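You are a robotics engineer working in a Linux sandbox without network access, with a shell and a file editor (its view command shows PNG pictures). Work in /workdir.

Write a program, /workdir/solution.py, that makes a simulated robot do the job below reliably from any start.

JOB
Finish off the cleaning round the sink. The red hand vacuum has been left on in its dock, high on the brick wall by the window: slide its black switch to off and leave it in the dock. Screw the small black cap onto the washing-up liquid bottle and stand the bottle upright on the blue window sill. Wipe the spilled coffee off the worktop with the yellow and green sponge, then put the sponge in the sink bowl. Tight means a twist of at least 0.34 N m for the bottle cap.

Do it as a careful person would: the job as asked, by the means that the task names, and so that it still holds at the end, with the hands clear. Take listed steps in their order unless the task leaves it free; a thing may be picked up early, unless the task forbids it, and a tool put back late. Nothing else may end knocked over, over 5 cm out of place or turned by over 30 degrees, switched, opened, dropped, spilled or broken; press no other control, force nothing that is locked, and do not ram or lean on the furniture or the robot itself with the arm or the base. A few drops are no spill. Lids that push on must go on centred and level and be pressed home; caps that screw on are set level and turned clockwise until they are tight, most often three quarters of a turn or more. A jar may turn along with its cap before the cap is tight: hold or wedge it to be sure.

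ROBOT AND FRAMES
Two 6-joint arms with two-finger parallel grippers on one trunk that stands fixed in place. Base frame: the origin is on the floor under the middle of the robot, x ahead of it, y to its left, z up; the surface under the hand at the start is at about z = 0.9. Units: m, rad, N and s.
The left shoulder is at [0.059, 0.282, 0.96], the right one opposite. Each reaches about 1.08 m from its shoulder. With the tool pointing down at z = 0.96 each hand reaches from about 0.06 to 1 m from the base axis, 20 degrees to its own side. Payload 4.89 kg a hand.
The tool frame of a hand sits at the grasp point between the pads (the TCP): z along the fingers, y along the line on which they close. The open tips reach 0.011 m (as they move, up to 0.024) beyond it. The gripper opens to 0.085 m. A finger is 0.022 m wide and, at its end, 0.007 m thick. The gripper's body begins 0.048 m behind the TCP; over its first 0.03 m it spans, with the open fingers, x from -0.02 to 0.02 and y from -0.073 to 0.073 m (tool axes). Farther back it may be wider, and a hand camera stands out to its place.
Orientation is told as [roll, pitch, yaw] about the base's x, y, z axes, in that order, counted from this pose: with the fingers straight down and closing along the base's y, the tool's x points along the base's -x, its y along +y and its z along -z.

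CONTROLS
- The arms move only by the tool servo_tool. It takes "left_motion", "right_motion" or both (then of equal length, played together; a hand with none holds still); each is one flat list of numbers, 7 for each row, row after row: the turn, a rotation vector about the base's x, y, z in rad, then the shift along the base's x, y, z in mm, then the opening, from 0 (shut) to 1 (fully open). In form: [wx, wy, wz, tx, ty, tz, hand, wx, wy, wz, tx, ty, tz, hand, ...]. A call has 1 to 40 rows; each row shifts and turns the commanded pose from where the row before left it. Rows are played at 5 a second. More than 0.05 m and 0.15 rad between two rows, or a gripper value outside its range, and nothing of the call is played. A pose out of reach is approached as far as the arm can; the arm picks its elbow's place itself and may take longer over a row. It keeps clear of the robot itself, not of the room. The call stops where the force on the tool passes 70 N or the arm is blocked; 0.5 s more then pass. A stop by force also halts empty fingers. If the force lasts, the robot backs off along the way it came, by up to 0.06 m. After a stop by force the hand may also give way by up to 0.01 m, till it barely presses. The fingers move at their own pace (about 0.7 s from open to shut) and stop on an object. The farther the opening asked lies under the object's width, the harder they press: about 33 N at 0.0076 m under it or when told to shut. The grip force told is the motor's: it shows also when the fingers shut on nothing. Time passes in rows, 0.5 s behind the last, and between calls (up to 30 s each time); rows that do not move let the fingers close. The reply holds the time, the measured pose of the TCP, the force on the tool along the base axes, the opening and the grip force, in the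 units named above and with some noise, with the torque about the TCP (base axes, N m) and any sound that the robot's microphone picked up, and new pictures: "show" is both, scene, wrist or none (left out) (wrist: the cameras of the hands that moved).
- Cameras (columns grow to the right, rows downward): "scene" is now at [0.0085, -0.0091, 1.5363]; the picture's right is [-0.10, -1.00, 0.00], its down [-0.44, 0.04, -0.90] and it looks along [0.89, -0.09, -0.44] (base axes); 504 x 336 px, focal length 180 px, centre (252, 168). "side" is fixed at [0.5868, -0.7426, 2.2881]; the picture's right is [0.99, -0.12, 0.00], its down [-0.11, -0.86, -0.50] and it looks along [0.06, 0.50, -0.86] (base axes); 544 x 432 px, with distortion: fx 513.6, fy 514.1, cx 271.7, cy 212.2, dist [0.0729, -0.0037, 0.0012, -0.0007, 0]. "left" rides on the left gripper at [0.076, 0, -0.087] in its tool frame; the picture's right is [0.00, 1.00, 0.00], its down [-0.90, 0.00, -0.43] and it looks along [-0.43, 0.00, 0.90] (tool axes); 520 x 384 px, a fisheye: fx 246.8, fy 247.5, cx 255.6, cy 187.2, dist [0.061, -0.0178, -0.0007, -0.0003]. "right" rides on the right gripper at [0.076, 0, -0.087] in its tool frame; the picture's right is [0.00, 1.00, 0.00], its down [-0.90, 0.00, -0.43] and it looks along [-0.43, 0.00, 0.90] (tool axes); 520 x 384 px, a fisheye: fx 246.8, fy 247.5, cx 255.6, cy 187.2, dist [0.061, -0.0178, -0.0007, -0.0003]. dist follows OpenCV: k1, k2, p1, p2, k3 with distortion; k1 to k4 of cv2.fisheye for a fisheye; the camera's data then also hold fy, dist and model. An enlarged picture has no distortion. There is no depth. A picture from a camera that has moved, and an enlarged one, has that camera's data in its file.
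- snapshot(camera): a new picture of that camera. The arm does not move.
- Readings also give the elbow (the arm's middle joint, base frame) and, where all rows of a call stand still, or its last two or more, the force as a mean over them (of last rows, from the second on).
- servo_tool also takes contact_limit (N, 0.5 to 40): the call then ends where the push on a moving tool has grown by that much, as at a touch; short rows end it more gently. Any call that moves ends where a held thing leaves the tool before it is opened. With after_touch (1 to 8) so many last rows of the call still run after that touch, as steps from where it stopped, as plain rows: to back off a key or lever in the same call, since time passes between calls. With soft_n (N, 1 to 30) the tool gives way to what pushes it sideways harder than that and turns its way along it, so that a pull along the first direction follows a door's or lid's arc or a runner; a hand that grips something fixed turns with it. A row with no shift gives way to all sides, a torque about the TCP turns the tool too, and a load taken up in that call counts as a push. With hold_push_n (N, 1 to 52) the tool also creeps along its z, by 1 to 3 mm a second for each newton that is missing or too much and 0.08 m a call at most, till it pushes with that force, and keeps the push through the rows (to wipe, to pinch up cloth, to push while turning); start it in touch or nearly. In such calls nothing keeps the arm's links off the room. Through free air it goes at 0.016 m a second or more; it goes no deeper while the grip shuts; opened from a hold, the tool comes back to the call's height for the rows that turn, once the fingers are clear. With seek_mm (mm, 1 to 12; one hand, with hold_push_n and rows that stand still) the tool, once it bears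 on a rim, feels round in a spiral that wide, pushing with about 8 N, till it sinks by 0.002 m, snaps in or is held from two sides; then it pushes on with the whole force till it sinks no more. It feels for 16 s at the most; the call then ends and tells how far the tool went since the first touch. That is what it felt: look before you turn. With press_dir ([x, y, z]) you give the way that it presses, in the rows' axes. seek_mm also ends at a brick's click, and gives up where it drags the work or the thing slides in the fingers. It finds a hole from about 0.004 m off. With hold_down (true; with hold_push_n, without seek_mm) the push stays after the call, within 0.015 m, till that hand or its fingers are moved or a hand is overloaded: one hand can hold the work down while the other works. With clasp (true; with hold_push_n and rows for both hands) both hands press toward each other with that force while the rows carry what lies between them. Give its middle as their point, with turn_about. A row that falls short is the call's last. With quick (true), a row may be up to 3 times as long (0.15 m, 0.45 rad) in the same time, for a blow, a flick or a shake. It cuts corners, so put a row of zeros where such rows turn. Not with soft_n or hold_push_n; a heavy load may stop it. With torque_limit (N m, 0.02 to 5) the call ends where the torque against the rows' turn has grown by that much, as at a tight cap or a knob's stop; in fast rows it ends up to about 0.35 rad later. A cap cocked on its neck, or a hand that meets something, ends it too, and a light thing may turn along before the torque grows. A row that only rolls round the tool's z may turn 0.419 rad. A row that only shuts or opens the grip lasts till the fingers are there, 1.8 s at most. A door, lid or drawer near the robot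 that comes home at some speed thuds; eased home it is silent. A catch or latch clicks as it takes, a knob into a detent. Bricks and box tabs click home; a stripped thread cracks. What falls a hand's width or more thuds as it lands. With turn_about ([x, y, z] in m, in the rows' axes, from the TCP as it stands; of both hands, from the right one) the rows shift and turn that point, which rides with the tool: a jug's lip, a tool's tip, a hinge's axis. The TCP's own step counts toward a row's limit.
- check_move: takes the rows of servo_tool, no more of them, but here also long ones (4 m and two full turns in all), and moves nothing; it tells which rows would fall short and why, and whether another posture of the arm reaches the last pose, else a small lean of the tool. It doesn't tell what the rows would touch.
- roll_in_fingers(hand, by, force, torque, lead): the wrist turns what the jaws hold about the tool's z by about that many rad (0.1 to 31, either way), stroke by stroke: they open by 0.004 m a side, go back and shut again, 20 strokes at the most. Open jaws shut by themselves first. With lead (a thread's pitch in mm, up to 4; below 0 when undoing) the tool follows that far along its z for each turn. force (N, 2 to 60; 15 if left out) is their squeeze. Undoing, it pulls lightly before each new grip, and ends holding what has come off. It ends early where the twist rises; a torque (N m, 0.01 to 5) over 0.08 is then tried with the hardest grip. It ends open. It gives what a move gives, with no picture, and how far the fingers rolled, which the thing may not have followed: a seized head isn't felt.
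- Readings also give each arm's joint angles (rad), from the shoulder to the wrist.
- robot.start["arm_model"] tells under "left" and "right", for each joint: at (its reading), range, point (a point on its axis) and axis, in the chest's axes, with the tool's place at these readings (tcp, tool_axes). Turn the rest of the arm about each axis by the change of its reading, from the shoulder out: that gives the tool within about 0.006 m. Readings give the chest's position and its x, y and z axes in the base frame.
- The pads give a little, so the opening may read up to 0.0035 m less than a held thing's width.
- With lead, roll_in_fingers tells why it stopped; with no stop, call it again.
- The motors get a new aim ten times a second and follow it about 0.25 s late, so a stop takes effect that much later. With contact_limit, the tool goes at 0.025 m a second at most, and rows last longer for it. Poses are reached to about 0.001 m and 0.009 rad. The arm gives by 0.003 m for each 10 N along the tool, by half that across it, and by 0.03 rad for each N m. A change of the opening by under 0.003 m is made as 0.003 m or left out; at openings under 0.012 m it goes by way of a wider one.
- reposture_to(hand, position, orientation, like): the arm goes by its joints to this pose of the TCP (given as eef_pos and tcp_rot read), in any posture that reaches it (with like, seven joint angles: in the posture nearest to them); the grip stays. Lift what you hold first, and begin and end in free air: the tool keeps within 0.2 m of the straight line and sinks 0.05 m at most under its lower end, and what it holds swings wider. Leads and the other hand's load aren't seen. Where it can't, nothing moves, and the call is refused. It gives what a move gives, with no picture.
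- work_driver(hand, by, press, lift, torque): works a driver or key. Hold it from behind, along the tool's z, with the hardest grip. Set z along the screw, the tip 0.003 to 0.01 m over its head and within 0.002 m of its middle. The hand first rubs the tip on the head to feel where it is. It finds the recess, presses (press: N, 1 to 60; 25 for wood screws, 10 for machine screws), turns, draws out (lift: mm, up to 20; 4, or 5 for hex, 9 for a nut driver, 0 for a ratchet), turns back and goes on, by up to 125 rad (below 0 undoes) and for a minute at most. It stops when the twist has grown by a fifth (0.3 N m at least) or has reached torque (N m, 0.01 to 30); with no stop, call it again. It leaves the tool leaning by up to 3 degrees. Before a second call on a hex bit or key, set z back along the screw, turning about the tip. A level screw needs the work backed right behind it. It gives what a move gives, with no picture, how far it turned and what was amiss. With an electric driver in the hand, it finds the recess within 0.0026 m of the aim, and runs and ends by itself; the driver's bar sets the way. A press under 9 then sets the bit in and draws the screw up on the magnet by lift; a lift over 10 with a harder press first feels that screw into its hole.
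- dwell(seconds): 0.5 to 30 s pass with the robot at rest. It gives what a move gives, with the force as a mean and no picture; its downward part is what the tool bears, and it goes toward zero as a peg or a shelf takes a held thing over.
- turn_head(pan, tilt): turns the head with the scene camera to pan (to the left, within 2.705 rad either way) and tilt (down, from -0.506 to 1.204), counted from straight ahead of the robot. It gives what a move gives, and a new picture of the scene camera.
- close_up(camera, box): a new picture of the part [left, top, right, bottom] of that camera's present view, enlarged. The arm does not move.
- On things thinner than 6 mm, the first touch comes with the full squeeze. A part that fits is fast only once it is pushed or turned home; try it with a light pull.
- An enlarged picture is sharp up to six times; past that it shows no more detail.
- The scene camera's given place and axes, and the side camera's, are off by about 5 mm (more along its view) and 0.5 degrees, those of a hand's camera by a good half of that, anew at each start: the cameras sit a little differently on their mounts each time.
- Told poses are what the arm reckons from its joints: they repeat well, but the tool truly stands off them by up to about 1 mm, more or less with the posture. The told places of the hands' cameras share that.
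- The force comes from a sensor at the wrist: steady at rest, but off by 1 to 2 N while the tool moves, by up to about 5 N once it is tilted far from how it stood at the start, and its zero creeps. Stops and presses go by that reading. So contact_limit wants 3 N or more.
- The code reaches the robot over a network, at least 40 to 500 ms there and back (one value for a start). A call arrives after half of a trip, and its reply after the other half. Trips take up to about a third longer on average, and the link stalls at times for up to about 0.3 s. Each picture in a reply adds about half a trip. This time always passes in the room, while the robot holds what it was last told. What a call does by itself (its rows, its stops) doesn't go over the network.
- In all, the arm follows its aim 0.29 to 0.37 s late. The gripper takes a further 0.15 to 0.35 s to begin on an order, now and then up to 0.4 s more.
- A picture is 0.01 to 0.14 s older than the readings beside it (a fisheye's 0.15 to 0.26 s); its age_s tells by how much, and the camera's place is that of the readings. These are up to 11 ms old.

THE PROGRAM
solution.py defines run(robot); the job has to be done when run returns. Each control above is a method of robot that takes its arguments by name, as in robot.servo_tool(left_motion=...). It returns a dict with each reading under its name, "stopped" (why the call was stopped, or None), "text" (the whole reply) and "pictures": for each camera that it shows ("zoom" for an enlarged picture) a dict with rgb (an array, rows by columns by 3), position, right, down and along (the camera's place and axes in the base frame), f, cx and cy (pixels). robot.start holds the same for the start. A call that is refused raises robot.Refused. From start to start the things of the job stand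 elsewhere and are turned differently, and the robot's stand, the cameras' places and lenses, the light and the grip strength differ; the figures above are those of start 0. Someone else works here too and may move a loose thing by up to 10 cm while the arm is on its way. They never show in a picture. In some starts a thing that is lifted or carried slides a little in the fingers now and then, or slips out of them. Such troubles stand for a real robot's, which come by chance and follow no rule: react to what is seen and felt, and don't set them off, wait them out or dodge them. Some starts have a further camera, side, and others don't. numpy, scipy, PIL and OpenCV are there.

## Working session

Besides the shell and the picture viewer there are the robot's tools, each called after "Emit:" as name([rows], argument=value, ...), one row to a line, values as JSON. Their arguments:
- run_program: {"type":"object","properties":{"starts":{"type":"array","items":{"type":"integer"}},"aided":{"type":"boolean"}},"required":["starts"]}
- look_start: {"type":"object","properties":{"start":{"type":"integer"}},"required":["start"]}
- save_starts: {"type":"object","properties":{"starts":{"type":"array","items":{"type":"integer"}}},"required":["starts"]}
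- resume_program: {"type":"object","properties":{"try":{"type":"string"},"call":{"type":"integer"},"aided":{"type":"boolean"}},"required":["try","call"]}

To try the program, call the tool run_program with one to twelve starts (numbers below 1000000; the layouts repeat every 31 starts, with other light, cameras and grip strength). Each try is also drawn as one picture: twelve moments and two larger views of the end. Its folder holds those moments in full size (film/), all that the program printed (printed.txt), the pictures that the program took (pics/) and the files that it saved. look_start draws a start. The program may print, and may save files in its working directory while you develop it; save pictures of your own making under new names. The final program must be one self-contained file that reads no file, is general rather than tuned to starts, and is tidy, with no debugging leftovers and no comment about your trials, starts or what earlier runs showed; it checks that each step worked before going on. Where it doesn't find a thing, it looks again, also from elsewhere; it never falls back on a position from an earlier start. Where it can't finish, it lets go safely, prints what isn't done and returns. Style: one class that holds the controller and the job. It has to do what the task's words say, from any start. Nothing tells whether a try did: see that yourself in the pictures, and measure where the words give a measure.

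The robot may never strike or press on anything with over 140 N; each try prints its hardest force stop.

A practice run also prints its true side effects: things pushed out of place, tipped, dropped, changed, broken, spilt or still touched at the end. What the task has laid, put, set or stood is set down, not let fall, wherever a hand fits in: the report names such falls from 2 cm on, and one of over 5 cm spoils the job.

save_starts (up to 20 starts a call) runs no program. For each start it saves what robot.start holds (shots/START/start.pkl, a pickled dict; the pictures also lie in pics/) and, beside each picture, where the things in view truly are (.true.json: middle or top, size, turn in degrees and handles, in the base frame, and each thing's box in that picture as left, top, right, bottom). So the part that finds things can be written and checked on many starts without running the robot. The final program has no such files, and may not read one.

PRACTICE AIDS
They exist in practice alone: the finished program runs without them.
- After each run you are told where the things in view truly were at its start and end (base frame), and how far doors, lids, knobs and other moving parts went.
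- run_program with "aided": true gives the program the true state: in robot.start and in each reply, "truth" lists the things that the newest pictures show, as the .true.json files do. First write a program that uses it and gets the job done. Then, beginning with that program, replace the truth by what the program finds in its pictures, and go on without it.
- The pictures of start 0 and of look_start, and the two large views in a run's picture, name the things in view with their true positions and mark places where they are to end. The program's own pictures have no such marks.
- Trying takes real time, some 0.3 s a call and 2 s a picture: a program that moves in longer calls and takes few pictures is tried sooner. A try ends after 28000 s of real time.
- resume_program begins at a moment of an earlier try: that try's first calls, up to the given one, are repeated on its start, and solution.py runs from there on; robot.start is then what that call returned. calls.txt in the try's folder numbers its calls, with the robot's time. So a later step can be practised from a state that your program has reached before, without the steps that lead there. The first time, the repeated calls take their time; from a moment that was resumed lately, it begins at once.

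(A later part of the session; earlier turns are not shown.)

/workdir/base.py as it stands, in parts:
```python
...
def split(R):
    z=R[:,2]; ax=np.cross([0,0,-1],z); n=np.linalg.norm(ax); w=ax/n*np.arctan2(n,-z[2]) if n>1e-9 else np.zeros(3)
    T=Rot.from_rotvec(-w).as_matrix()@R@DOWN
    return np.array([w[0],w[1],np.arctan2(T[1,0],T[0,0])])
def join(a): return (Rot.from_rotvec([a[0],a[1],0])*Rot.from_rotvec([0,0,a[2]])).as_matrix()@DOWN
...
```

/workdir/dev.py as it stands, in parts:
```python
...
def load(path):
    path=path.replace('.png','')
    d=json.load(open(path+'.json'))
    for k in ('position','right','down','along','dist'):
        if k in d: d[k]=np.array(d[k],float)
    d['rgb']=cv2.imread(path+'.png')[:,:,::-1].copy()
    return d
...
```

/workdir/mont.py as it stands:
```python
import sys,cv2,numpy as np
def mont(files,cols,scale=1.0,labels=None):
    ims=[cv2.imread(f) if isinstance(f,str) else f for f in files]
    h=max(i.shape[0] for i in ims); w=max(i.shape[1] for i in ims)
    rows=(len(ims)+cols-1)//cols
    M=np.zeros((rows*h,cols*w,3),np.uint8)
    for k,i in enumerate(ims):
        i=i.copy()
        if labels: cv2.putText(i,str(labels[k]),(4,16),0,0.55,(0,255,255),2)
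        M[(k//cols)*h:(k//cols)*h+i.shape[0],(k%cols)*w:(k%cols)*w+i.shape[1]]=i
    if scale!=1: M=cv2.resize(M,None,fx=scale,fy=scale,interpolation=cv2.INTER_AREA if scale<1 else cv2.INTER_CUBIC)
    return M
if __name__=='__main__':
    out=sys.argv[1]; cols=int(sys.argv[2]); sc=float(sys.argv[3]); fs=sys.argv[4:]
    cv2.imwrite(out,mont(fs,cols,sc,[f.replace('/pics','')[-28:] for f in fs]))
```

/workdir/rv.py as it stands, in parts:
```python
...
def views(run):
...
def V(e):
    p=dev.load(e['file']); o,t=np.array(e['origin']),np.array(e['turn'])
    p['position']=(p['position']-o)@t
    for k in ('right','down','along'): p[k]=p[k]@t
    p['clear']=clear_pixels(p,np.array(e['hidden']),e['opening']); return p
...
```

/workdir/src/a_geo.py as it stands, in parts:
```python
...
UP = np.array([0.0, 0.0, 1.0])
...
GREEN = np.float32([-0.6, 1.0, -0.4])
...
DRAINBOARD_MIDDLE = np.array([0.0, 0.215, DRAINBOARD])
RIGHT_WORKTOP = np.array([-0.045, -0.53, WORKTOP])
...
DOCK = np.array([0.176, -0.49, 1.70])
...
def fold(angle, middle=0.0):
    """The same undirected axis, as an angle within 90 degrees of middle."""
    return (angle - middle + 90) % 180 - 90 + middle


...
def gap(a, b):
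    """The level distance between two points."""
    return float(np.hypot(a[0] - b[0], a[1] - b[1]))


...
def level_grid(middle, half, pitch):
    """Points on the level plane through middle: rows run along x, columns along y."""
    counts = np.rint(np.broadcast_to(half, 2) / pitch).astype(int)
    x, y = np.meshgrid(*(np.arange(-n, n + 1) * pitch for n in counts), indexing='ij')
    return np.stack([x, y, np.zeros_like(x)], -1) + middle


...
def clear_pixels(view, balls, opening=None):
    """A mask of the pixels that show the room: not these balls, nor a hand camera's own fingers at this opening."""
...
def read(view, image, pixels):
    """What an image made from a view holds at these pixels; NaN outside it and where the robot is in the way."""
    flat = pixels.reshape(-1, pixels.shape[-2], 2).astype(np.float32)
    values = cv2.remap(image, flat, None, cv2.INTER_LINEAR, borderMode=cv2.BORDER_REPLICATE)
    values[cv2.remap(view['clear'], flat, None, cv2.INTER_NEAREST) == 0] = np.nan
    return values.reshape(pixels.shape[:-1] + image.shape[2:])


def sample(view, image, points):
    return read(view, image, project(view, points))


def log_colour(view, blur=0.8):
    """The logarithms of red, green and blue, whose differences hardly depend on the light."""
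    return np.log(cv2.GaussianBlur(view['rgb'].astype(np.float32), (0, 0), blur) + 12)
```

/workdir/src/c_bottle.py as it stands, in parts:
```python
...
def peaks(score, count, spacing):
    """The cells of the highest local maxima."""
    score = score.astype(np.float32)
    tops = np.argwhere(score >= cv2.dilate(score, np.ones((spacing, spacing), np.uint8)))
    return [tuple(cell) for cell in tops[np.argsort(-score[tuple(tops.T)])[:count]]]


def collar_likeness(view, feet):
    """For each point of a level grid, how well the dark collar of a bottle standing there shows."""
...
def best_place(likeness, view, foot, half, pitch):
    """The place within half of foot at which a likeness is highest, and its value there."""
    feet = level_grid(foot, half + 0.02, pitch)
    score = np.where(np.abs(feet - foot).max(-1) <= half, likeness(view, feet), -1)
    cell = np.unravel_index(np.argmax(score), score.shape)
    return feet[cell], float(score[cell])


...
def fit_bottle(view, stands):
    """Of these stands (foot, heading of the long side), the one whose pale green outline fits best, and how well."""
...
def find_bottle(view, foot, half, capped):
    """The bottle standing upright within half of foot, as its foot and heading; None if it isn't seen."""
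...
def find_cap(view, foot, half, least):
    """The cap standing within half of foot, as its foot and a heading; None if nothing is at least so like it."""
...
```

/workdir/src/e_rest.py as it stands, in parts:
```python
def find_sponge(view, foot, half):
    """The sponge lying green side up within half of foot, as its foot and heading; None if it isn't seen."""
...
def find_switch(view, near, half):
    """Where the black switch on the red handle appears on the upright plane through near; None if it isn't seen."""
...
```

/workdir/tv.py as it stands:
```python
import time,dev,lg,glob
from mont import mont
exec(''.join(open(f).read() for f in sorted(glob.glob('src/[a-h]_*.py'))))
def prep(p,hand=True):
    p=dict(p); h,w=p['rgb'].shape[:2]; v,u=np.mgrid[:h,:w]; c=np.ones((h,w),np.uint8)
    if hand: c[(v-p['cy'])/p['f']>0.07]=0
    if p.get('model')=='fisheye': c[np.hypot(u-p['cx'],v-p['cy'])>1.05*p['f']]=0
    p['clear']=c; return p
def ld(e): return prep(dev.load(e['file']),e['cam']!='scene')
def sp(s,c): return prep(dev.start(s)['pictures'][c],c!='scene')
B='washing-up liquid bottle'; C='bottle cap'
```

```bash
cd /workdir && ls runs/028_start18303 runs/028_start18303/pics | head -80; sed -n 1,200p runs/028_start18303/calls.txt | cut -c1-110 | sed -n 28,75p; cat dv.py; cat rv.py; cat hook.py
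```

```text
runs/028_start18303:
calls.txt
film
film.png
pics
printed.txt
solution.py

runs/028_start18303/pics:
000_left.json
000_left.png
000_right.json
000_right.png
000_scene.json
000_scene.png
000_side.json
000_side.png
001_scene.json
001_scene.png
002_zoom.json
002_zoom.png
006_right.json
006_right.png
008_right.json
008_right.png
030_right.json
030_right.png
034_scene.json
034_scene.png
040_left.json
040_left.png
042_left.json
042_left.png
045_left.json
045_left.png
047_left.json
047_left.png
050_left.json
050_left.png
055_left.json
055_left.png
057_left.json
057_left.png
060_left.json
060_left.png
062_left.json
062_left.png
065_left.json
065_left.png
070_left.json
070_left.png
072_left.json
072_left.png
075_left.json
075_left.png
077_left.json
077_left.png
080_left.json
080_left.png
085_left.json
085_left.png
087_left.json
087_left.png
090_left.json
090_left.png
092_left.json
092_left.png
095_left.json
095_left.png
099_left.json
099_left.png
102_left.json
102_left.png
104_left.json
104_left.png
107_left.json
107_left.png
109_left.json
109_left.png
114_right.json
28 44.1 s turn_head
29 45.6 s servo_tool
30 47.6 s servo_tool
31 51.3 s servo_tool
32 52.5 s servo_tool
33 52.8 s snapshot
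34 55.4 s servo_tool
35 55.7 s snapshot
36 58.6 s servo_tool
37 58.9 s snapshot
38 62.3 s servo_tool
39 62.6 s snapshot
40 65.7 s servo_tool
41 66.1 s snapshot
42 68.7 s servo_tool
43 69.8 s servo_tool
44 71.0 s servo_tool
45 71.4 s snapshot
46 73.6 s servo_tool
47 73.9 s snapshot
48 76.6 s servo_tool
49 76.9 s snapshot
50 80.3 s servo_tool
51 80.6 s snapshot
52 83.6 s servo_tool
53 84.0 s snapshot
54 86.8 s servo_tool
55 87.9 s servo_tool
56 89.1 s servo_tool
57 89.4 s snapshot
58 91.8 s servo_tool
59 92.0 s snapshot
60 94.9 s servo_tool
61 95.2 s snapshot
62 98.7 s servo_tool
63 99.1 s snapshot
64 102.1 s servo_tool
65 102.5 s snapshot
66 105.0 s servo_tool
67 106.4 s servo_tool
68 107.6 s servo_tool
69 107.9 s snapshot
70 110.3 s servo_tool
71 110.6 s snapshot
72 113.6 s servo_tool
73 113.9 s snapshot
74 117.3 s servo_tool
75 117.7 s snapshot
def DEV(me):
    me.origin, me.turn = np.array([0.63, 0.048, 0.0]), np.eye(3)
    move0, go0, n, m = me.move, me.go, [-1], [-1]
    def go(hand, goal, step=0.04):
        if sys._getframe(1).f_code.co_name == 'carry_to_sill':
            m[0] += 1
            if m[0] == 0:
                me.grip(hand, 0.53); me.grip(hand, 0.0); L('SLIP low', me.width(hand), show=True)
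        return go0(hand, goal, step)
    def move(hand, goal, step=0.04, **o):
        if sys._getframe(1).f_code.co_name == 'carry_to_sill':
            n[0] += 1
            if n[0] in (0, 1):
                p = me.pose(hand)
                if move0(hand, p + 0.25 * (goal - p), step, **o): return True
                p = me.pose(hand); me.touch_down(hand, 0.07); me.grip(hand, 0.56)
                go0(hand, offset(p, up=-0.022 * n[0]), step=0.01); me.grip(hand, 0.0); go0(hand, p, step=0.01); L('SLIP', me.width(hand), show=True)
        return move0(hand, goal, step, **o)
    me.move, me.go = move, go
    me.attempt(me.stand_bottle_on_sill, 'sill')
"""views of a run, rebuilt in the room frame"""
from tv import *
import json,os
def views(run):
    run=sorted(glob.glob(f'runs/{run}*'))[0] if not os.path.isdir(run) else run
    log=json.load(open(run+'/log.json')); fs=sorted(glob.glob(run+'/pics/*.json')); fs=[f for f in fs if '.true' not in f]; D=[json.load(open(f)) for f in fs]; out=[]; i=0
    for e in log:
        rng=range(len(fs)) if e['n']==0 else range(i,len(fs))
        for j in rng:
            if np.allclose(D[j]['position'],e['pos'],atol=2e-4) and abs(D[j]['f']-e['f'])<0.2:
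                e['file']=fs[j][:-5]; e['run']=run; e['tag']=e['tag'].replace('_attempt/',''); out.append(e)
                if e['n']: i=j+1
                break
    return out
def V(e):
    p=dev.load(e['file']); o,t=np.array(e['origin']),np.array(e['turn'])
    p['position']=(p['position']-o)@t
    for k in ('right','down','along'): p[k]=p[k]@t
    p['clear']=clear_pixels(p,np.array(e['hidden']),e['opening']); return p
def TR(e,name): return (np.array(e['truth'][name]['centre'])-e['origin'])@np.array(e['turn'])
def showv(es,cols=3,sc=0.8,mask=True,out='v/a.png'):
    ims=[]
    for e in es:
        v=V(e); i=v['rgb'][...,::-1].copy()
        if mask: i[v['clear']==0]=(0.6*i[v['clear']==0]+[0,0,70]).astype(np.uint8)
        k=min(520/i.shape[1],384/i.shape[0]); ims.append(cv2.resize(i,None,fx=k,fy=k,interpolation=cv2.INTER_AREA) if k<1 else i)
    cv2.imwrite(out,mont(ims,cols,sc,[f"{e['run'][5:]} #{e['n']} "+e['tag'][-34:] for e in es]))
if __name__=='__main__':
    import sys
    es=views(sys.argv[1]); ns=[int(a) for a in sys.argv[4:]]
    showv([e for e in es if e['n'] in ns] if ns else es,int(sys.argv[2]),float(sys.argv[3]))


# ---- development only ----
import json, sys, time, traceback
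_log = open('log.txt', 'w'); _pics = []; _T = {}; _me = [None]; _n = [0]
BOT, CAP = 'washing-up liquid bottle', 'bottle cap'
def L(*a, show=False):
    line = f"#{_n[0]} t={_me[0].now['t']:.0f} " + ' '.join(str(np.round(x, 4).tolist()) if isinstance(x, (np.ndarray, float, np.floating)) else str(x) for x in a)
    _log.write(line + '\n'); _log.flush()
    if show: print(line)
def _who():
    f = sys._getframe(2); names = []
    while f:
        if f.f_locals.get('self') is _me[0] and f.f_code.co_name not in ('call', 'play', 'attempt', 'do_job', '_call', '_view', '_step', '_attempt', 'move', 'go'): names.append(f.f_code.co_name)
        f = f.f_back
    return '/'.join(names[::-1])
def _true(name):
    t = _T.get(name)
    return None if t is None else (np.round(_me[0].to_room(t['centre']), 4).tolist(), t.get('yaw'), t.get('tilt'))
_call0, _view0, _attempt0 = SinkCleaner.call, SinkCleaner.view, SinkCleaner.attempt
def _call(self, name, **k):
    _n[0] += 1
    r = _call0(self, name, **k)
    for t in r.get('truth') or []: _T[t['name']] = t
    ex = [l[:200] for l in r['text'].split('\n') if not l.startswith(('left_', 'right_', 'chest', 'head pan', 't:', 'right joints allow', 'left joints allow')) and l.strip()]
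    if name in ('servo_tool', 'dwell'):
        for h in (LEFT, RIGHT):
            if h + '_motion' in k or (name == 'dwell' and self.opening[h] < 1):
                L(_who(), h[0], self.pose(h)[:3], self.pose(h)[3:].round(), 'F', r.get(h + '_mean force') if name == 'dwell' else r[h + '_contact_force'], 'T', r[h + '_wrist_torque'], 'w', r[h + '_width'], 'g', r[h + '_grasp_force'], *[e for e in ex if name != 'dwell'])
    if any(w in r['text'] for w in ('thud', 'left the tool', 'leant', 'crack', 'out of reach')): L('EVENT', _who(), ex, show=True)
    return r
def _view(self, picture, camera, hidden=()):
    v = _view0(self, picture, camera, hidden)
    _pics.append(dict(tag=_who(), cam=camera, n=_n[0], pos=[float(x) for x in picture['position']], f=float(picture['f']), origin=self.origin.tolist(), turn=self.turn.tolist(), opening=self.opening.get(camera), hidden=np.array([b for h in (LEFT, RIGHT) if h != camera for b in self.arm_balls(h) if b[2] > 1.08] + list(hidden)).round(4).tolist(), truth={k: _T[k] for k in (BOT, CAP, 'sponge', 'vacuum switch') if k in _T}))
    return v
def _attempt(self, step, *a, **k):
    def _step():
        try: step()
        except (Trouble, self.robot.Refused) as e:
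            L('TROUBLE', step.__name__, repr(e)[:200], show=True); raise
        L('OK', step.__name__)
    return _attempt0(self, _step, *a, **k)
SinkCleaner.call, SinkCleaner.view, SinkCleaner.attempt = _call, _view, _attempt
def _wrap(name, thing):
    f = globals()[name]
    def g(*a, **k):
        t0 = time.process_time(); r = f(*a, **k)
        s = (0 if r is None else len(r),) if name == 'find_coffee' else [np.round(x, 4).tolist() for x in r] if isinstance(r, (tuple, list)) else r
        L('   ', name, s, 'true', thing and _true(thing), f'{time.process_time() - t0:.1f}s')
        return r
    globals()[name] = g
for _a in (('find_sink', None), ('find_bottle', BOT), ('find_cap', CAP), ('best_place', BOT), ('find_sponge', 'sponge'), ('find_coffee', None), ('find_switch', 'vacuum switch'), ('blue_share', None), ('bottle_stands_at', BOT), ('crossing', None), ('way_round', None)): _wrap(*_a)
def run(robot):
    me = _me[0] = SinkCleaner(robot)
    for t in robot.start.get('truth') or []: _T[t['name']] = t
    try:
        globals().get('DEV', SinkCleaner.do_job)(me)
        L('END', show=True)
    except Exception:
        L(traceback.format_exc(), show=True)
    finally:
        json.dump(_pics, open('log.json', 'w'))
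```

View /workdir/runs/028_start18303/film.png

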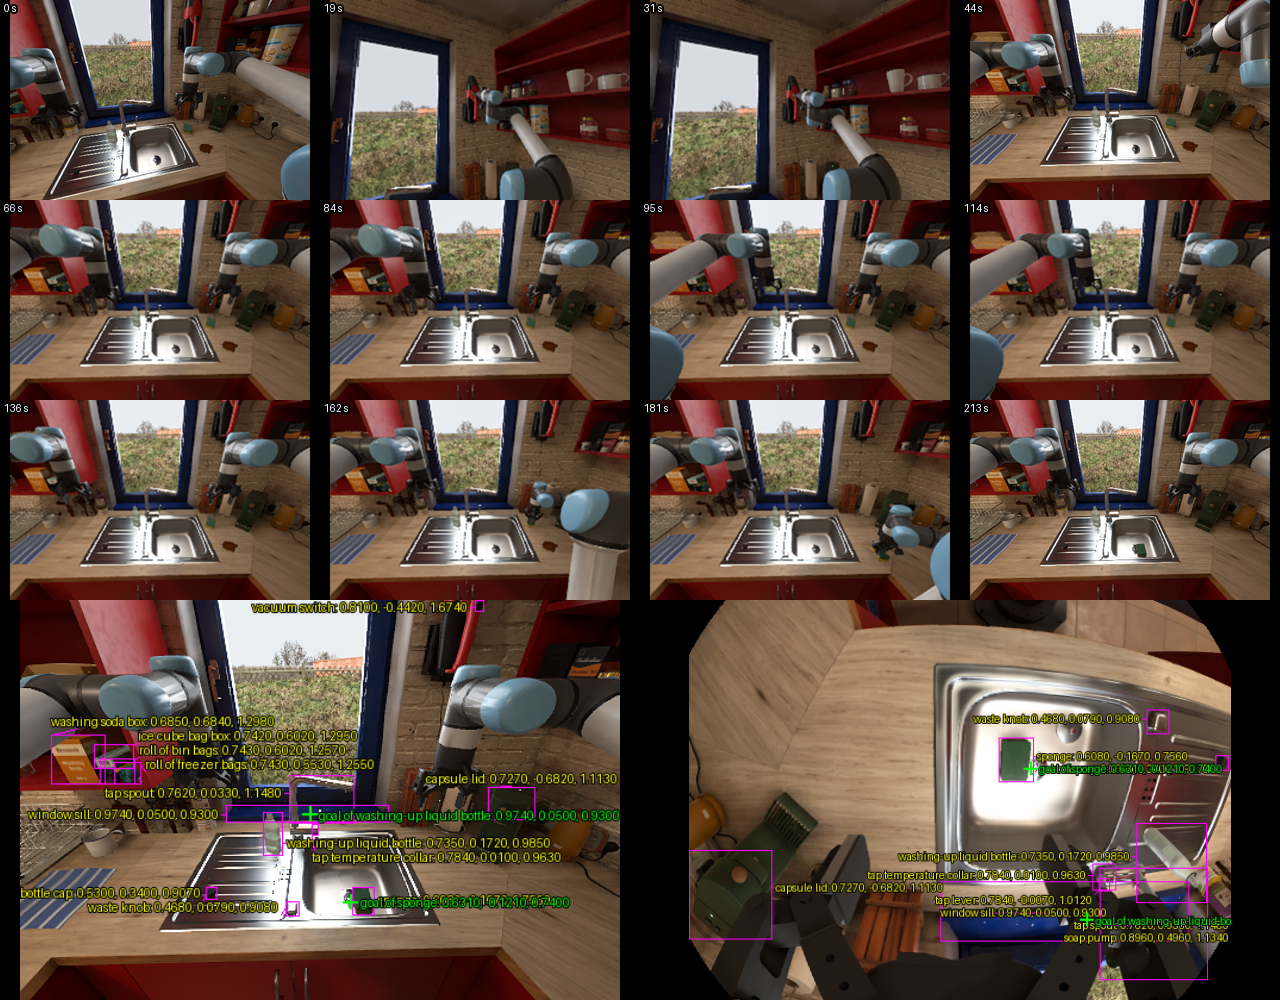

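```bash
cd /workdir && cat tv.py | head -40; cat dev.py | head -40; python3 - <<'E'
import cv2,numpy as np
ims=[cv2.imread(f'runs/028_start18303/pics/{n:03d}_left.png') for n in (40,42,45,47,50,0)]
cv2.imwrite('v/a.png',np.vstack([np.hstack(ims[:3]),np.hstack(ims[3:])]))
E
```

```text
import time,dev,lg,glob
from mont import mont
exec(''.join(open(f).read() for f in sorted(glob.glob('src/[a-h]_*.py'))))
def prep(p,hand=True):
    p=dict(p); h,w=p['rgb'].shape[:2]; v,u=np.mgrid[:h,:w]; c=np.ones((h,w),np.uint8)
    if hand: c[(v-p['cy'])/p['f']>0.07]=0
    if p.get('model')=='fisheye': c[np.hypot(u-p['cx'],v-p['cy'])>1.05*p['f']]=0
    p['clear']=c; return p
def ld(e): return prep(dev.load(e['file']),e['cam']!='scene')
def sp(s,c): return prep(dev.start(s)['pictures'][c],c!='scene')
B='washing-up liquid bottle'; C='bottle cap'
import json,glob,pickle,cv2,numpy as np
from scipy.spatial.transform import Rotation as Rot
from mont import mont
def load(path):
    path=path.replace('.png','')
    d=json.load(open(path+'.json'))
    for k in ('position','right','down','along','dist'):
        if k in d: d[k]=np.array(d[k],float)
    d['rgb']=cv2.imread(path+'.png')[:,:,::-1].copy()
    return d
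def axes(p): return np.array([p['right'],p['down'],p['along']])
def project(p,P):
    c=(np.asarray(P,float)-p['position'])@axes(p).T
    x,y,z=c[...,0],c[...,1],c[...,2]
    m=p.get('model')
    if m=='fisheye':
        r=np.hypot(x,y)+1e-12; t=np.arctan2(r,z); k=p['dist']
        s=t*(1+k[0]*t**2+k[1]*t**4+k[2]*t**6+k[3]*t**8)/r
        a,b=x*s,y*s
    else:
        a,b=x/z,y/z
        if m=='radial':
            k1,k2,p1,p2,k3=p['dist']; r2=a*a+b*b; s=1+k1*r2+k2*r2**2+k3*r2**3
            a,b=a*s+2*p1*a*b+p2*(r2+2*a*a), b*s+p1*(r2+2*b*b)+2*p2*a*b
    return np.stack([p['cx']+p['f']*a,p['cy']+p.get('fy',p['f'])*b],-1)
def rays(p,uv):
    uv=np.asarray(uv,float); sh=uv.shape[:-1]; uv=uv.reshape(-1,2)
    K=np.array([[p['f'],0,p['cx']],[0,p.get('fy',p['f']),p['cy']],[0,0,1]])
    m=p.get('model')
    if m=='fisheye': n=cv2.fisheye.undistortPoints(uv[:,None],K,np.array(p['dist'],float))[:,0]
    elif m=='radial': n=cv2.undistortPoints(uv[:,None],K,np.array(p['dist'],float))[:,0]
    else: n=(uv-[p['cx'],p['cy']])/p['f']
    d=np.c_[n,np.ones(len(n))]@axes(p); d/=np.linalg.norm(d,axis=1)[:,None]
    return d.reshape(sh+(3,))
def hit(p,uv,val,ax=2):
    d=rays(p,uv); t=(val-p['position'][ax])/d[...,ax]
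    return p['position']+d*t[...,None]
def tri(obs):
    A=np.zeros((3,3)); b=np.zeros(3)
    for p,uv in obs:
```

View /workdir/v/a.png

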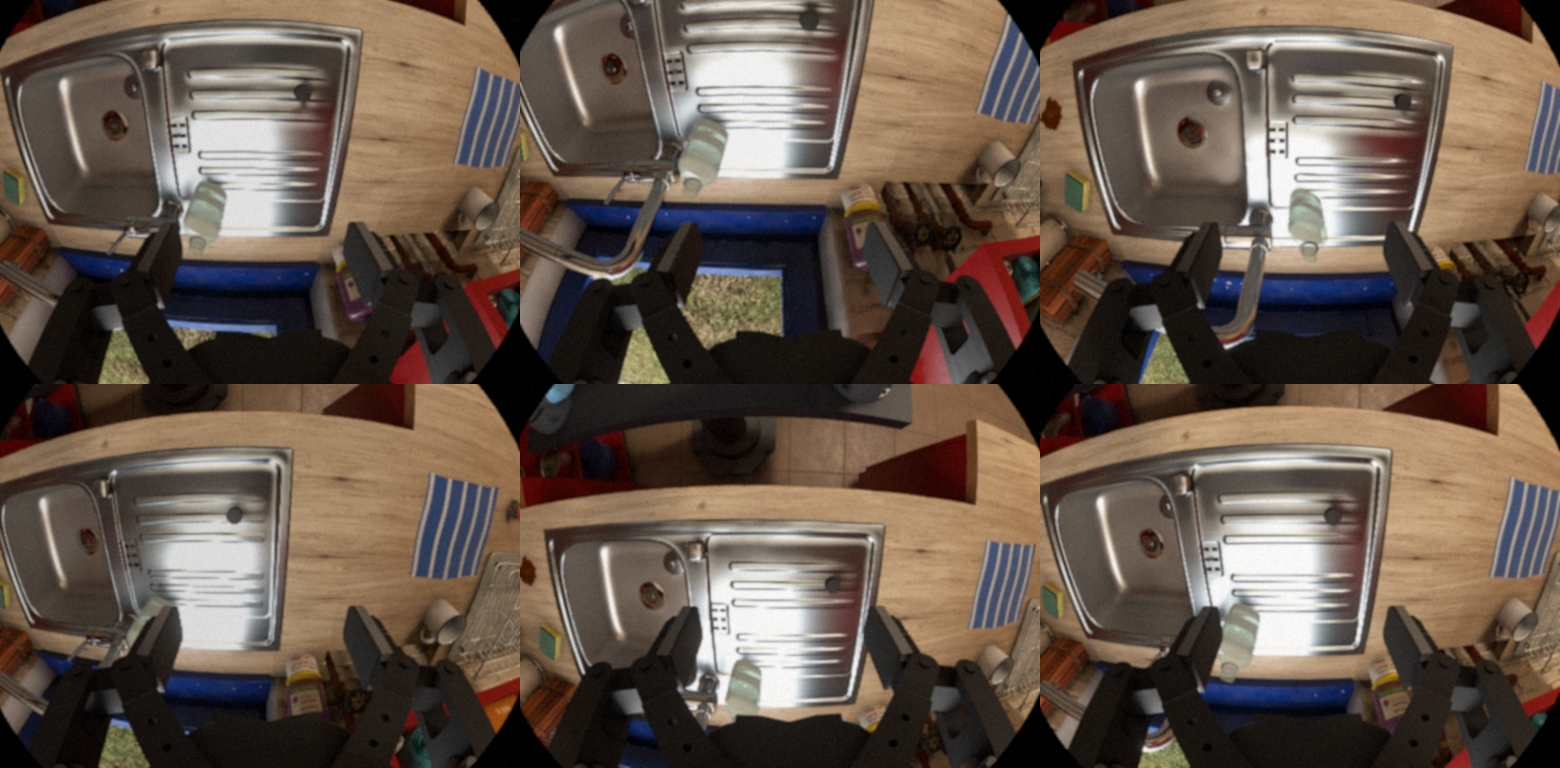

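```bash
cd /workdir && cat > q1.py <<'E'
from tv import *
import sys
o=np.array([0.631,0.05,0]);
def RV(f,op=1.0,o=o):
    p=dev.load(f); p['position']=p['position']-o; p['clear']=clear_pixels(p,[],op); return p
true=np.array([0.735,0.172,0.897])-o
for n in (40,42,45,55,57,60):
    view=RV(f'runs/028_start18303/pics/{n:03d}_left')
    foot,half=DRAINBOARD_MIDDLE,0.27
    feet = level_grid(foot, half + 0.02, 0.001)
    top = collar_likeness(view, feet)
    green = log_colour(view) @ GREEN
    size = 0.02 * view['f'] / np.linalg.norm(view['position'] - foot - 0.1 * UP)
    green = np.tanh((green - cv2.GaussianBlur(green, (0, 0), 2.5 * size)) / 0.04)
    green = cv2.GaussianBlur(green, (0, 0), 0.5 * size)
    body = np.mean([np.nan_to_num(sample(view, green, feet + height * UP)) for height in (0.045, 0.085, 0.125)], 0)
    print(n)
    for cell in peaks(top + body, 5, 15):
        stand, fit = fit_bottle(view, [(feet[cell], yaw) for yaw in range(0, 180, 5)])
        print('   ',((feet[cell]-true)*1000).round()[:2],'top %.2f body %.2f fit %.2f'%(top[cell],body[cell],fit),stand[1])
E
python3 q1.py; ls; ls shots | wc -l
```

```text
40
    [-1.  5.] top 0.07 body 0.83 fit 0.49 50
    [-335. -196.] top 0.00 body 0.83 fit 0.23 115
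    [-338.  363.] top 0.00 body 0.81 fit 0.12 175
    [-25.   6.] top -0.01 body 0.80 fit 0.30 120
    [12. 10.] top -0.02 body 0.79 fit 0.34 155
42
    [0. 5.] top 0.12 body 0.82 fit 0.58 60
    [-17.  15.] top -0.03 body 0.80 fit 0.41 20
    [12.  9.] top -0.04 body 0.79 fit 0.32 140
    [ 35. -11.] top -0.05 body 0.76 fit 0.44 60
    [-37.  19.] top -0.02 body 0.72 fit 0.31 110
45
    [-324.  280.] top 0.00 body 0.97 fit 0.08 65
    [-314.  260.] top 0.00 body 0.95 fit 0.14 30
    [-314.  238.] top -0.01 body 0.94 fit 0.17 10
    [-314.  220.] top 0.01 body 0.91 fit 0.17 170
    [-2.  5.] top 0.10 body 0.81 fit 0.65 60
55
    [-1.  5.] top 0.10 body 0.82 fit 0.49 50
    [-335. -197.] top 0.00 body 0.83 fit 0.24 100
    [-338.  353.] top -0.00 body 0.80 fit 0.14 10
    [-19.  10.] top -0.03 body 0.81 fit 0.40 35
    [-324.  321.] top 0.00 body 0.74 fit 0.21 0
57
    [1. 5.] top 0.13 body 0.82 fit 0.59 60
    [-19.  17.] top -0.03 body 0.80 fit 0.39 20
    [15.  1.] top -0.06 body 0.80 fit 0.52 45
    [-36.  20.] top -0.02 body 0.72 fit 0.33 110
    [-23.  -2.] top -0.06 body 0.73 fit 0.18 70
60
    [-323.  286.] top 0.00 body 0.97 fit 0.07 5
    [-315.  271.] top 0.00 body 0.96 fit 0.09 25
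    [-2.  4.] top 0.11 body 0.81 fit 0.68 60
    [-314.  234.] top -0.01 body 0.94 fit 0.18 15
    [-302.  258.] top 0.01 body 0.90 fit 0.08 160
aided.py
base.py
dev.py
dv.py
exp.py
hook.py
lg.py
mk.sh
mont.py
mv.py
pics
q1.py
runs
rv.py
shots
show.py
sm.py
solution.py
src
start0
t1.py
t10.py
t11.py
t12.py
t13.py
t14.py
t15.py
t16.py
t2.py
t3.py
t4.py
t5.py
t6.py
t7.py
t8.py
t9.py
tab.py
tab2.py
tv.py
v
31
```

```bash
cd /workdir && cat > q2.py <<'E'
import cv2,numpy as np,glob,os
def blur(f):
    g=cv2.imread(f).astype(np.float32).mean(-1)
    def grad(s):
        b=cv2.GaussianBlur(g,(0,0),s); gy,gx=np.gradient(b); return np.hypot(gx,gy)
    a,b=grad(0.7),grad(2.0)
    m=(b>np.percentile(b,97))&(a>=cv2.dilate(a,np.ones((3,3)))*0.9)
    r=np.median(a[m]/b[m]); 
    s2=(4-r*r*0.49)/(r*r-1)
    n=np.median(np.abs(g-cv2.medianBlur(g,3))[(g>60)&(g<200)])
    return np.sqrt(max(s2,0)),n
seen={}
for d in sorted(glob.glob('runs/*')):
    s=int(d.split('start')[1].split('_')[0])
    if s in seen or not os.path.exists(d+'/pics/000_left.png'): continue
    try: seen[s]=[blur(d+f'/pics/000_{c}.png') for c in ('left','right','scene')]
    except Exception as e: pass
for s,v in sorted(seen.items(),key=lambda x:-x[1][0][0]): print(s,' | '.join('%.2f %.1f'%x for x in v))
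E
python3 q2.py; for d in runs/*; do [ -f $d/log.json ] && echo -n "$(basename $d) "; done; echo; head -30 t16.py t15.py t14.py
```

```text
27 1.33 0.7 | 0.87 0.7 | 0.48 1.3
125 1.30 0.3 | 0.82 0.7 | 0.51 1.7
18303 1.29 0.7 | 0.93 0.3 | 0.61 0.7
19319 1.23 0.0 | 1.05 0.3 | 0.43 2.0
22 1.20 0.0 | 0.93 0.3 | 0.64 1.3
7127 1.18 0.7 | 1.27 0.0 | 0.64 0.7
10 1.15 0.7 | 0.90 0.3 | 0.51 1.7
8 1.15 0.3 | 0.83 0.3 | 0.52 0.7
10175 1.14 0.7 | 0.77 1.0 | 0.47 2.0
8143 1.14 0.0 | 1.05 0.3 | 0.58 1.0
9 1.13 0.3 | 0.87 1.0 | 0.52 1.7
20 1.12 0.3 | 0.94 0.7 | 0.55 0.7
124 1.10 0.7 | 0.84 1.0 | 0.56 1.3
11191 1.09 0.3 | 1.01 0.3 | 0.65 1.7
28 1.07 0.3 | 1.08 0.3 | 0.63 0.7
5 1.07 0.3 | 0.71 0.7 | 0.56 0.7
4079 1.05 0.0 | 0.85 0.7 | 0.51 1.7
4 1.03 0.3 | 0.93 0.7 | 0.60 1.3
16271 1.02 0.3 | 1.16 0.3 | 0.54 0.7
21 1.00 0.3 | 1.31 0.3 | 0.57 0.7
7 0.98 0.3 | 1.00 0.3 | 0.52 1.3
131 0.98 0.3 | 1.07 0.3 | 0.58 0.7
12 0.98 0.3 | 0.74 0.7 | 0.60 1.0
13 0.97 0.3 | 1.01 0.3 | 0.68 0.7
22367 0.97 0.7 | 0.85 0.3 | 0.67 1.3
21351 0.97 0.3 | 0.88 0.3 | 0.51 2.0
17287 0.96 0.3 | 0.81 0.7 | 0.62 0.7
127 0.96 0.7 | 0.97 0.3 | 0.54 1.3
23 0.95 0.3 | 1.33 0.3 | 0.51 1.7
15 0.95 1.0 | 1.05 0.3 | 0.62 1.7
16 0.95 0.3 | 1.10 0.3 | 0.54 0.7
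0 0.94 0.7 | 0.98 0.7 | 0.60 1.3
126 0.94 0.7 | 0.96 0.3 | 0.46 1.0
2 0.94 0.3 | 0.94 0.3 | 0.66 1.0
132 0.92 0.3 | 0.90 0.3 | 0.60 0.7
29 0.91 0.3 | 0.91 0.3 | 0.55 1.3
14239 0.91 0.7 | 0.86 0.3 | 0.59 1.0
23383 0.91 0.3 | 0.81 0.7 | 0.53 1.0
130 0.91 0.3 | 1.06 0.7 | 0.59 1.0
11 0.90 0.7 | 0.95 0.3 | 0.68 0.7
2047 0.89 0.3 | 0.71 1.0 | 0.58 0.7
134 0.88 0.7 | 0.96 0.3 | 0.56 1.3
15255 0.88 0.7 | 1.38 0.0 | 0.62 0.7
26 0.87 0.7 | 0.90 0.7 | 0.61 0.7
18 0.87 1.0 | 1.13 0.7 | 0.44 1.3
13223 0.86 0.7 | 0.85 1.0 | 0.51 2.0
30 0.85 0.3 | 1.09 0.7 | 0.52 1.0
6 0.83 0.7 | 0.76 1.0 | 0.56 1.7
128 0.83 0.3 | 0.90 0.3 | 0.55 1.3
1031 0.82 0.3 | 0.90 0.3 | 0.54 1.3
12207 0.82 0.7 | 0.87 0.7 | 0.57 0.7
17 0.81 0.3 | 0.98 0.3 | 0.56 1.7
3063 0.81 1.0 | 1.08 0.7 | 0.46 1.7
9159 0.80 1.0 | 0.94 0.3 | 0.57 1.7
1 0.80 0.3 | 0.90 0.3 | 0.67 1.0
24 0.79 0.3 | 0.93 0.3 | 0.42 1.3
14 0.79 1.0 | 0.84 0.3 | 0.63 1.0
6111 0.78 0.3 | 1.04 0.3 | 0.50 1.3
5095 0.75 0.7 | 0.93 0.3 | 0.65 1.0
133 0.74 0.7 | 0.69 1.0 | 0.53 1.7
3 0.73 0.7 | 1.09 0.7 | 0.54 1.3
129 0.72 1.0 | 1.10 0.7 | 0.63 1.0
26431 0.72 1.0 | 0.90 0.3 | 0.69 0.7
19 0.72 1.0 | 0.79 0.3 | 0.54 0.7
24399 0.71 0.7 | 1.23 0.0 | 0.44 1.7
25 0.70 1.0 | 0.83 0.7 | 0.46 1.7
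20335 0.69 0.7 | 1.00 0.7 | 0.56 1.7
25415 0.67 1.0 | 0.90 0.3 | 0.43 1.0
009_start1 009_start2 009_start4 010_start3 010_start5 010_start6 010_start7 010_start8 010_start9 012_start10 013_start10 014_start11 014_start12 014_start13 014_start14 015_start29 016_start15 016_start16 016_start17 016_start18 016_start19 016_start20 016_start21 016_start22 017_start23 017_start24 017_start25 017_start26 017_start27 017_start28 017_start29 017_start30 018_start1031 018_start2047 018_start3063 018_start4079 018_start5095 018_start6111 018_start7127 018_start8143 019_start16 020_start124 020_start125 020_start126 020_start127 020_start128 020_start129 020_start130 020_start131 020_start132 020_start133 020_start134 020_start7127 021_start10175 021_start11191 021_start12207 021_start130 021_start132 021_start13223 021_start14239 021_start9159 022_start9159 023_start9159 024_start9159 025_start9159 026_start9159 027_start10 027_start11 027_start132 027_start21 027_start22 027_start8143 
==> t16.py <==
from rv import *
import json
es=[]
for d in sorted(glob.glob('runs/01[6-8]_*')+glob.glob('runs/02[01]_*')):
    try: E=[e for e in views(d) if e['tag'].endswith('stand_bottle_on_sill/look')]
    except Exception as x: print(d,x); continue
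    if E: es.append(E[-1])
log=json.load(open('runs/025_start9159/log.json')); fs=[f for f in sorted(glob.glob('runs/025_start9159/pics/*.json')) if '.true' not in f]
e=log[-1]; e['file']=fs[-1][:-5]; e['run']='runs/025'; es.append(e)
spot=SILL_SPOTS[0]
for e in es:
    v=V(e)
    print(e['run'][5:].replace('start',''),[round(blue_share(v,level_grid(at_height(spot, WORKTOP)-[dx,0,0],0.008,0.002)),2) for dx in (0.0,0.01,0.02,0.03)],end=' | ')

==> t15.py <==
from rv import *
es=[]
for r in ['021_start9159','021_start130','021_start11191','021_start14239','020_start132']:
    E=[e for e in views(r) if e['tag'].endswith('stand_bottle_on_sill/look')]
    es.append(E[-1])
import json
log=json.load(open('runs/025_start9159/log.json')); fs=[f for f in sorted(glob.glob('runs/025_start9159/pics/*.json')) if '.true' not in f]
e=log[-1]; e['file']=fs[-1][:-5]; e['run']='runs/025'; es.append(e)
showv(es,3,1.0,mask=False)

==> t14.py <==
from rv import *
import collections
err=collections.defaultdict(list)
for r in sorted(glob.glob('runs/01[234]*')):
    o=[]
    for e in views(r):
        if any(k in e['tag'] for k in ('search_bottle','shift_bottle','bottle_from_above')) and B in e['truth']:
            t=TR(e,B); 
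            if t[0]>0.2: continue
            v=V(e); capped='stand_bottle' in e['tag']; f=find_bottle(v,on_counter(t),0.02,capped)
            if f: k=e['tag'].split('/')[-2]+str(round(v['position'][2],1))+'c'*capped; d=fold(f[1]-e['truth'][B]['yaw']); err[k].append(d); o.append((round(fold(e['truth'][B]['yaw'])),round(d)))
    print(r[5:],o[:9])
for k,v in err.items(): print(k,len(v),np.mean(v).round(1),np.std(v).round(1),np.abs(v).max())
```

```bash
cd /workdir && nproc && cat > q3.py <<'E'
"""collects logged views with what was found in them"""
from rv import *
import re,pickle,collections,ast
out=[]
for d in sorted(glob.glob('runs/01[678]_*')+glob.glob('runs/02[017]_*')):
    try: E=views(d)
    except Exception as x: print(d,x); continue
    res=collections.defaultdict(list)
    for l in open(d+'/log.txt'):
        m=re.match(r'#(\d+) t=\d+     (\w+) (.*) true ',l)
        if m: res[int(m[1])].append((m[2],m[3]))
    for e in E:
        if e['n'] and res.get(e['n']): e['res']=res[e['n']]; out.append(e)
pickle.dump(out,open('v/views.pkl','wb'))
c=collections.Counter((e['tag'],e['res'][0][0],e['res'][0][1]!='None') for e in out)
for k,v in sorted(c.items()): print(k,v)
E
python3 q3.py; grep -h find_ runs/027_start10/log.txt | cut -c1-150
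```

```text
2
('cap_bottle/hold_bottle/bottle_from_above/look', 'find_bottle', True) 49
('cap_bottle/hold_bottle/look_down_on_bottle/look', 'find_bottle', True) 53
('cap_bottle/measure_neck/enlarge', 'best_place', True) 100
('cap_bottle/search/look', 'find_cap', False) 5
('cap_bottle/search/look', 'find_cap', True) 54
('cap_bottle/search_bottle/search/look', 'find_bottle', False) 7
('cap_bottle/search_bottle/search/look', 'find_bottle', True) 54
('cap_bottle/shift_bottle/approach/look', 'find_bottle', True) 108
('cap_bottle/take_cap/approach/look', 'find_cap', True) 100
('put_sponge_in_bowl/look', 'find_sponge', True) 24
('put_sponge_in_bowl/sees_sponge_in_bowl/look', 'find_sponge', True) 26
('stand_bottle_on_sill/bottle_from_above/look', 'find_bottle', True) 24
('stand_bottle_on_sill/free_spot_on_sill/look', 'blue_share', True) 50
('stand_bottle_on_sill/look', 'blue_share', True) 6
('stand_bottle_on_sill/look', 'bottle_stands_at', True) 88
('stand_bottle_on_sill/look_down_on_bottle/look', 'find_bottle', True) 20
('stand_bottle_on_sill/search_bottle/search/look', 'find_bottle', False) 5
('stand_bottle_on_sill/search_bottle/search/look', 'find_bottle', True) 44
('stand_bottle_on_sill/take_capped_bottle/look', 'bottle_stands_at', True) 6
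('stand_bottle_on_sill/take_capped_bottle/look_down_on_bottle/look', 'find_bottle', True) 6
('switch_off_vacuum/sight_switch/look', 'find_switch', True) 150
('switch_off_vacuum/spot_switch/enlarge', 'find_switch', True) 50
('wipe_coffee/coffee_left/look', 'find_coffee', True) 26
('wipe_coffee/look_for_coffee/look', 'find_coffee', True) 24
('wipe_coffee/search/look', 'find_coffee', True) 50
('wipe_coffee/take_sponge/approach/look', 'find_sponge', True) 100
('wipe_coffee/take_sponge/search/look', 'find_sponge', True) 50
#0 t=0     find_sink [[0.634, 0.056, 0.0], 0.0] true None 0.4s
#0 t=0 OK find_room
#2 t=2     find_switch [0.176, -0.497, 1.6895] true None 0.1s
#5 t=9     find_switch [0.176, -0.502, 1.6865] true None 0.0s
#7 t=11     find_switch [0.176, -0.499, 1.6835] true None 0.0s
#25 t=32     find_switch [0.176, -0.4985, 1.677] true None 0.0s
#33 t=46     find_bottle [[-0.117, 0.13, 0.897], 60] true None 0.6s
#35 t=48     find_cap [[-0.109, 0.287, 0.897], 0.0] true None 1.0s
#37 t=52     find_bottle [[-0.116, 0.131, 0.897], 75] true None 0.1s
#39 t=53     find_bottle [[-0.114, 0.131, 0.897], 85] true None 0.1s
#53 t=80     find_bottle [[-0.012, 0.14, 0.897], 10] true None 0.1s
#57 t=88     find_bottle [[-0.012, 0.14, 0.897], 10] true None 0.2s
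#68 t=113     find_cap [[-0.106, 0.289, 0.897], 0.0] true None 0.0s
#70 t=115     find_cap [[-0.106, 0.287, 0.897], 0.0] true None 0.0s
#111 t=194     find_bottle [[-0.013, 0.1415, 0.897], 15] true None 0.2s
#139 t=248     find_coffee (1387,) true None 0.0s
#141 t=249     find_sponge [[0.115, -0.45, 0.9], 168.0] true None 0.2s
#143 t=252     find_sponge [[0.115, -0.45, 0.9], 168.0] true None 0.1s
#145 t=254     find_sponge [[0.117, -0.448, 0.9], 168.0] true None 0.1s
#160 t=289     find_coffee (0,) true None 0.0s
#166 t=304     find_sponge [[-0.033, -0.226, 0.74], 176.0] true None 0.1s
```

```bash
cd /workdir && python3 - <<'E'
import cv2,numpy as np
t=[]
for f,(u,v) in (('runs/028_start18303/pics/040_left.png',(203,220)),('runs/028_start18303/pics/042_left.png',(182,160)),('runs/028_start18303/pics/045_left.png',(268,225))):
    i=cv2.imread(f); t.append(cv2.resize(i[v-50:v+50,u-45:u+45],None,fx=5,fy=5,interpolation=cv2.INTER_CUBIC))
cv2.imwrite('v/a.png',np.hstack(t))
E
```

```text
(no output)
```

View /workdir/v/a.png

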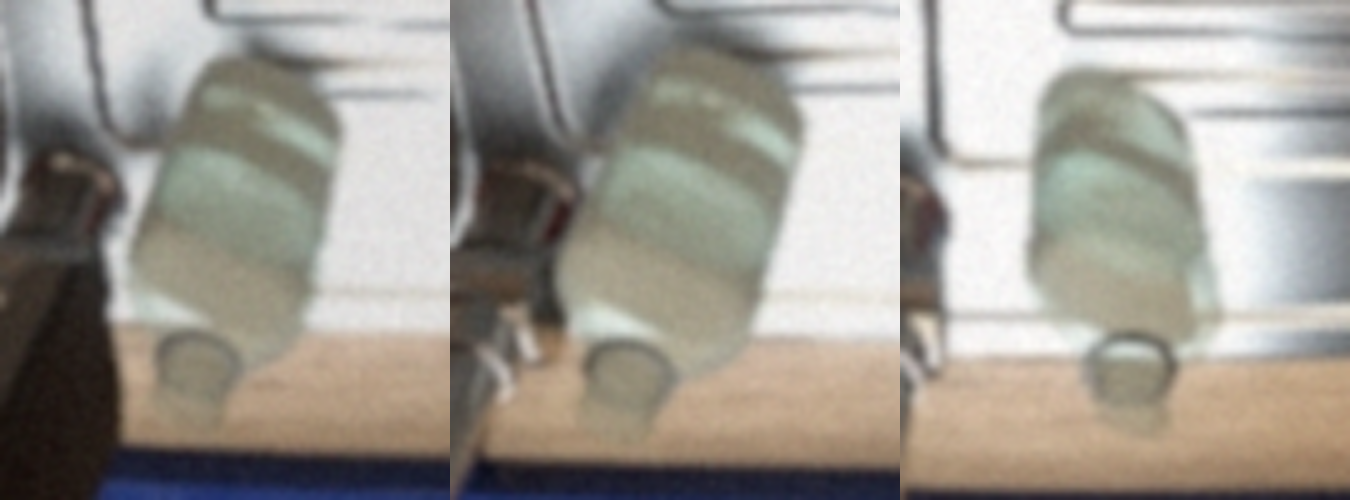

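```bash
cd /workdir && cat > q4.py <<'E'
"""replays logged views with more blur"""
from rv import *
import pickle,collections,sys,multiprocessing as mp
src=open('q2.py').read().split('seen={}')[0]; exec(src)
cv2.setNumThreads(1)
ES=pickle.load(open('v/views.pkl','rb')); TARGET=float(sys.argv[1]); KINDS=sys.argv[2:]
_b={}
def worse(e):
    v=V(e); cam=e['cam']; k=(e['run'],cam)
    if k not in _b: _b[k]=blur(f"{e['run']}/pics/000_{cam}.png")[0]
    tgt=TARGET if cam!='scene' else TARGET*0.55
    s=np.sqrt(max(tgt**2-_b[k]**2,0))
    if s>0.05:
        rng=np.random.default_rng(e['n'])
        v['rgb']=np.clip(cv2.GaussianBlur(v['rgb'].astype(np.float32),(0,0),s)+rng.normal(0,2.5,v['rgb'].shape[:2])[...,None],0,255).astype(np.uint8)
    return v
def one(e):
    name,r=e['res'][0]; tag=e['tag']
    if r=='None' and name!='find_bottle': return None
    r=eval(r); v=worse(e); capped='stand_bottle' in tag; wide='search' in tag
    key=name+(' capped' if capped and name=='find_bottle' else '')+(' search' if wide else ' '+tag.split('/')[-2].replace('bottle_from_above','look_down_on_bottle'))
    if name=='find_bottle':
        if r is None: return key+' none',e,None,str(find_bottle(v,DRAINBOARD_MIDDLE,0.27,capped))
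        t=np.array(r[0]); f=find_bottle(v,DRAINBOARD_MIDDLE,0.27,capped) if wide else find_bottle(v,t+[0.004,-0.003,0],0.05,capped)
        return key,e,(None if f is None else gap(f[0],t)),(None if f is None else abs(fold(f[1]-r[1])))
    if name=='find_cap':
        t=np.array(r[0]); near=v['position'][2]<1.15
        f=find_cap(v,DRAINBOARD_MIDDLE,0.27,0.48) if wide else find_cap(v,t,0.02,0.22 if near else 0.4)
        return key+' near'*bool(near),e,(None if f is None else gap(f[0],t)),best_place(cap_likeness,v,t,0.006,0.001)[1]
    if name=='best_place':
        t=np.array(r[0]); p,l=best_place(collar_likeness,v,t,0.012,0.00025); return key,e,(gap(p,t) if l>0.18 else None),l
    if name=='find_sponge':
        t=np.array(r[0]); f=find_sponge(v,RIGHT_WORKTOP,0.25) if wide else find_sponge(v,t,0.03)
        return key,e,(None if f is None else gap(f[0],t)),(None if f is None else abs(fold(f[1]-r[1])))
    if name=='find_switch':
        t=np.array(r); f=find_switch(v,DOCK,0.1) if 'enlarge' in tag else find_switch(v,t,0.03)
        return key,e,(None if f is None else np.linalg.norm(f-t)),0
if __name__=='__main__':
    es=[e for e in ES if e['res'][0][0] in KINDS]
    with mp.Pool(2) as p: R=[r for r in p.map(one,es,8) if r]
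    G=collections.defaultdict(list)
    for r in R: G[r[0]].append(r[1:])
    for k,v in sorted(G.items()):
        if k.endswith('none'): print(k,[(e['run'][5:],e['n'],x) for e,_,x in v if x!='None']); continue
        d=[x for _,x,_ in v if x is not None]; s=[x for _,_,x in v if x is not None]
        print(f'{k:50s} n {len(v)} missed {len(v)-len(d)} err mm med {np.median(d)*1000:.1f} max {max(d)*1000:.1f} extra',np.percentile(s,[0,10,50,90,100]).round(2),[(e['run'][5:].replace('start',''),e['n']) for e,x,_ in v if x is None or x>0.01][:8])
E
time python3 q4.py 1.5 find_bottle find_cap best_place find_sponge find_switch
```

```text
best_place measure_neck                            n 100 missed 0 err mm med 0.0 max 0.3 extra [0.46 0.53 0.61 0.66 0.73] []
find_bottle approach                               n 108 missed 4 err mm med 0.0 max 1.4 extra [ 0.  0.  0.  5. 10.] [('016_20', 40), ('017_29', 37), ('020_124', 35), ('021_11191', 42)]
find_bottle capped look_down_on_bottle             n 50 missed 0 err mm med 0.0 max 1.4 extra [0. 0. 0. 5. 5.] []
find_bottle capped search                          n 44 missed 1 err mm med 0.0 max 1.4 extra [ 0.  0.  0.  0. 10.] [('016_20', 109)]
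find_bottle capped search none [('018_start5095', 107, '(array([-0.01 ,  0.128,  0.897]), 30)'), ('020_start128', 110, '(array([-0.013,  0.127,  0.897]), 20)')]
find_bottle look_down_on_bottle                    n 102 missed 0 err mm med 0.0 max 1.0 extra [ 0.  0.  0. 10. 15.] []
find_bottle search                                 n 54 missed 15 err mm med 0.0 max 1.4 extra [ 0.  0.  0.  5. 10.] [('016_16', 54), ('016_17', 35), ('016_20', 34), ('017_23', 34), ('017_24', 29), ('017_27', 34), ('018_6111', 32), ('020_124', 29)]
find_bottle search none []
find_cap approach                                  n 50 missed 0 err mm med 0.0 max 1.4 extra [0.56 0.57 0.59 0.61 0.63] []
find_cap approach near                             n 50 missed 0 err mm med 1.0 max 1.4 extra [0.47 0.48 0.51 0.54 0.57] []
find_cap search                                    n 54 missed 13 err mm med 1.0 max 357.5 extra [0.43 0.46 0.51 0.61 0.66] [('016_15', 35), ('016_21', 51), ('016_22', 34), ('017_25', 35), ('017_28', 33), ('018_2047', 37), ('018_4079', 33), ('018_5095', 34)]
find_sponge approach                               n 100 missed 0 err mm med 0.0 max 2.0 extra [0. 0. 0. 0. 4.] []
find_sponge put_sponge_in_bowl                     n 24 missed 0 err mm med 0.0 max 2.0 extra [0. 0. 0. 0. 0.] []
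find_sponge search                                 n 50 missed 0 err mm med 0.0 max 2.8 extra [0. 0. 0. 0. 4.] []
find_sponge sees_sponge_in_bowl                    n 26 missed 0 err mm med 0.0 max 2.0 extra [0. 0. 0. 4. 8.] []
find_switch sight_switch                           n 150 missed 0 err mm med 0.5 max 2.1 extra [0. 0. 0. 0. 0.] []
find_switch spot_switch                            n 50 missed 0 err mm med 0.0 max 0.7 extra [0. 0. 0. 0. 0.] []
real	1m50.100s
user	3m26.877s
sys	0m9.310s
```

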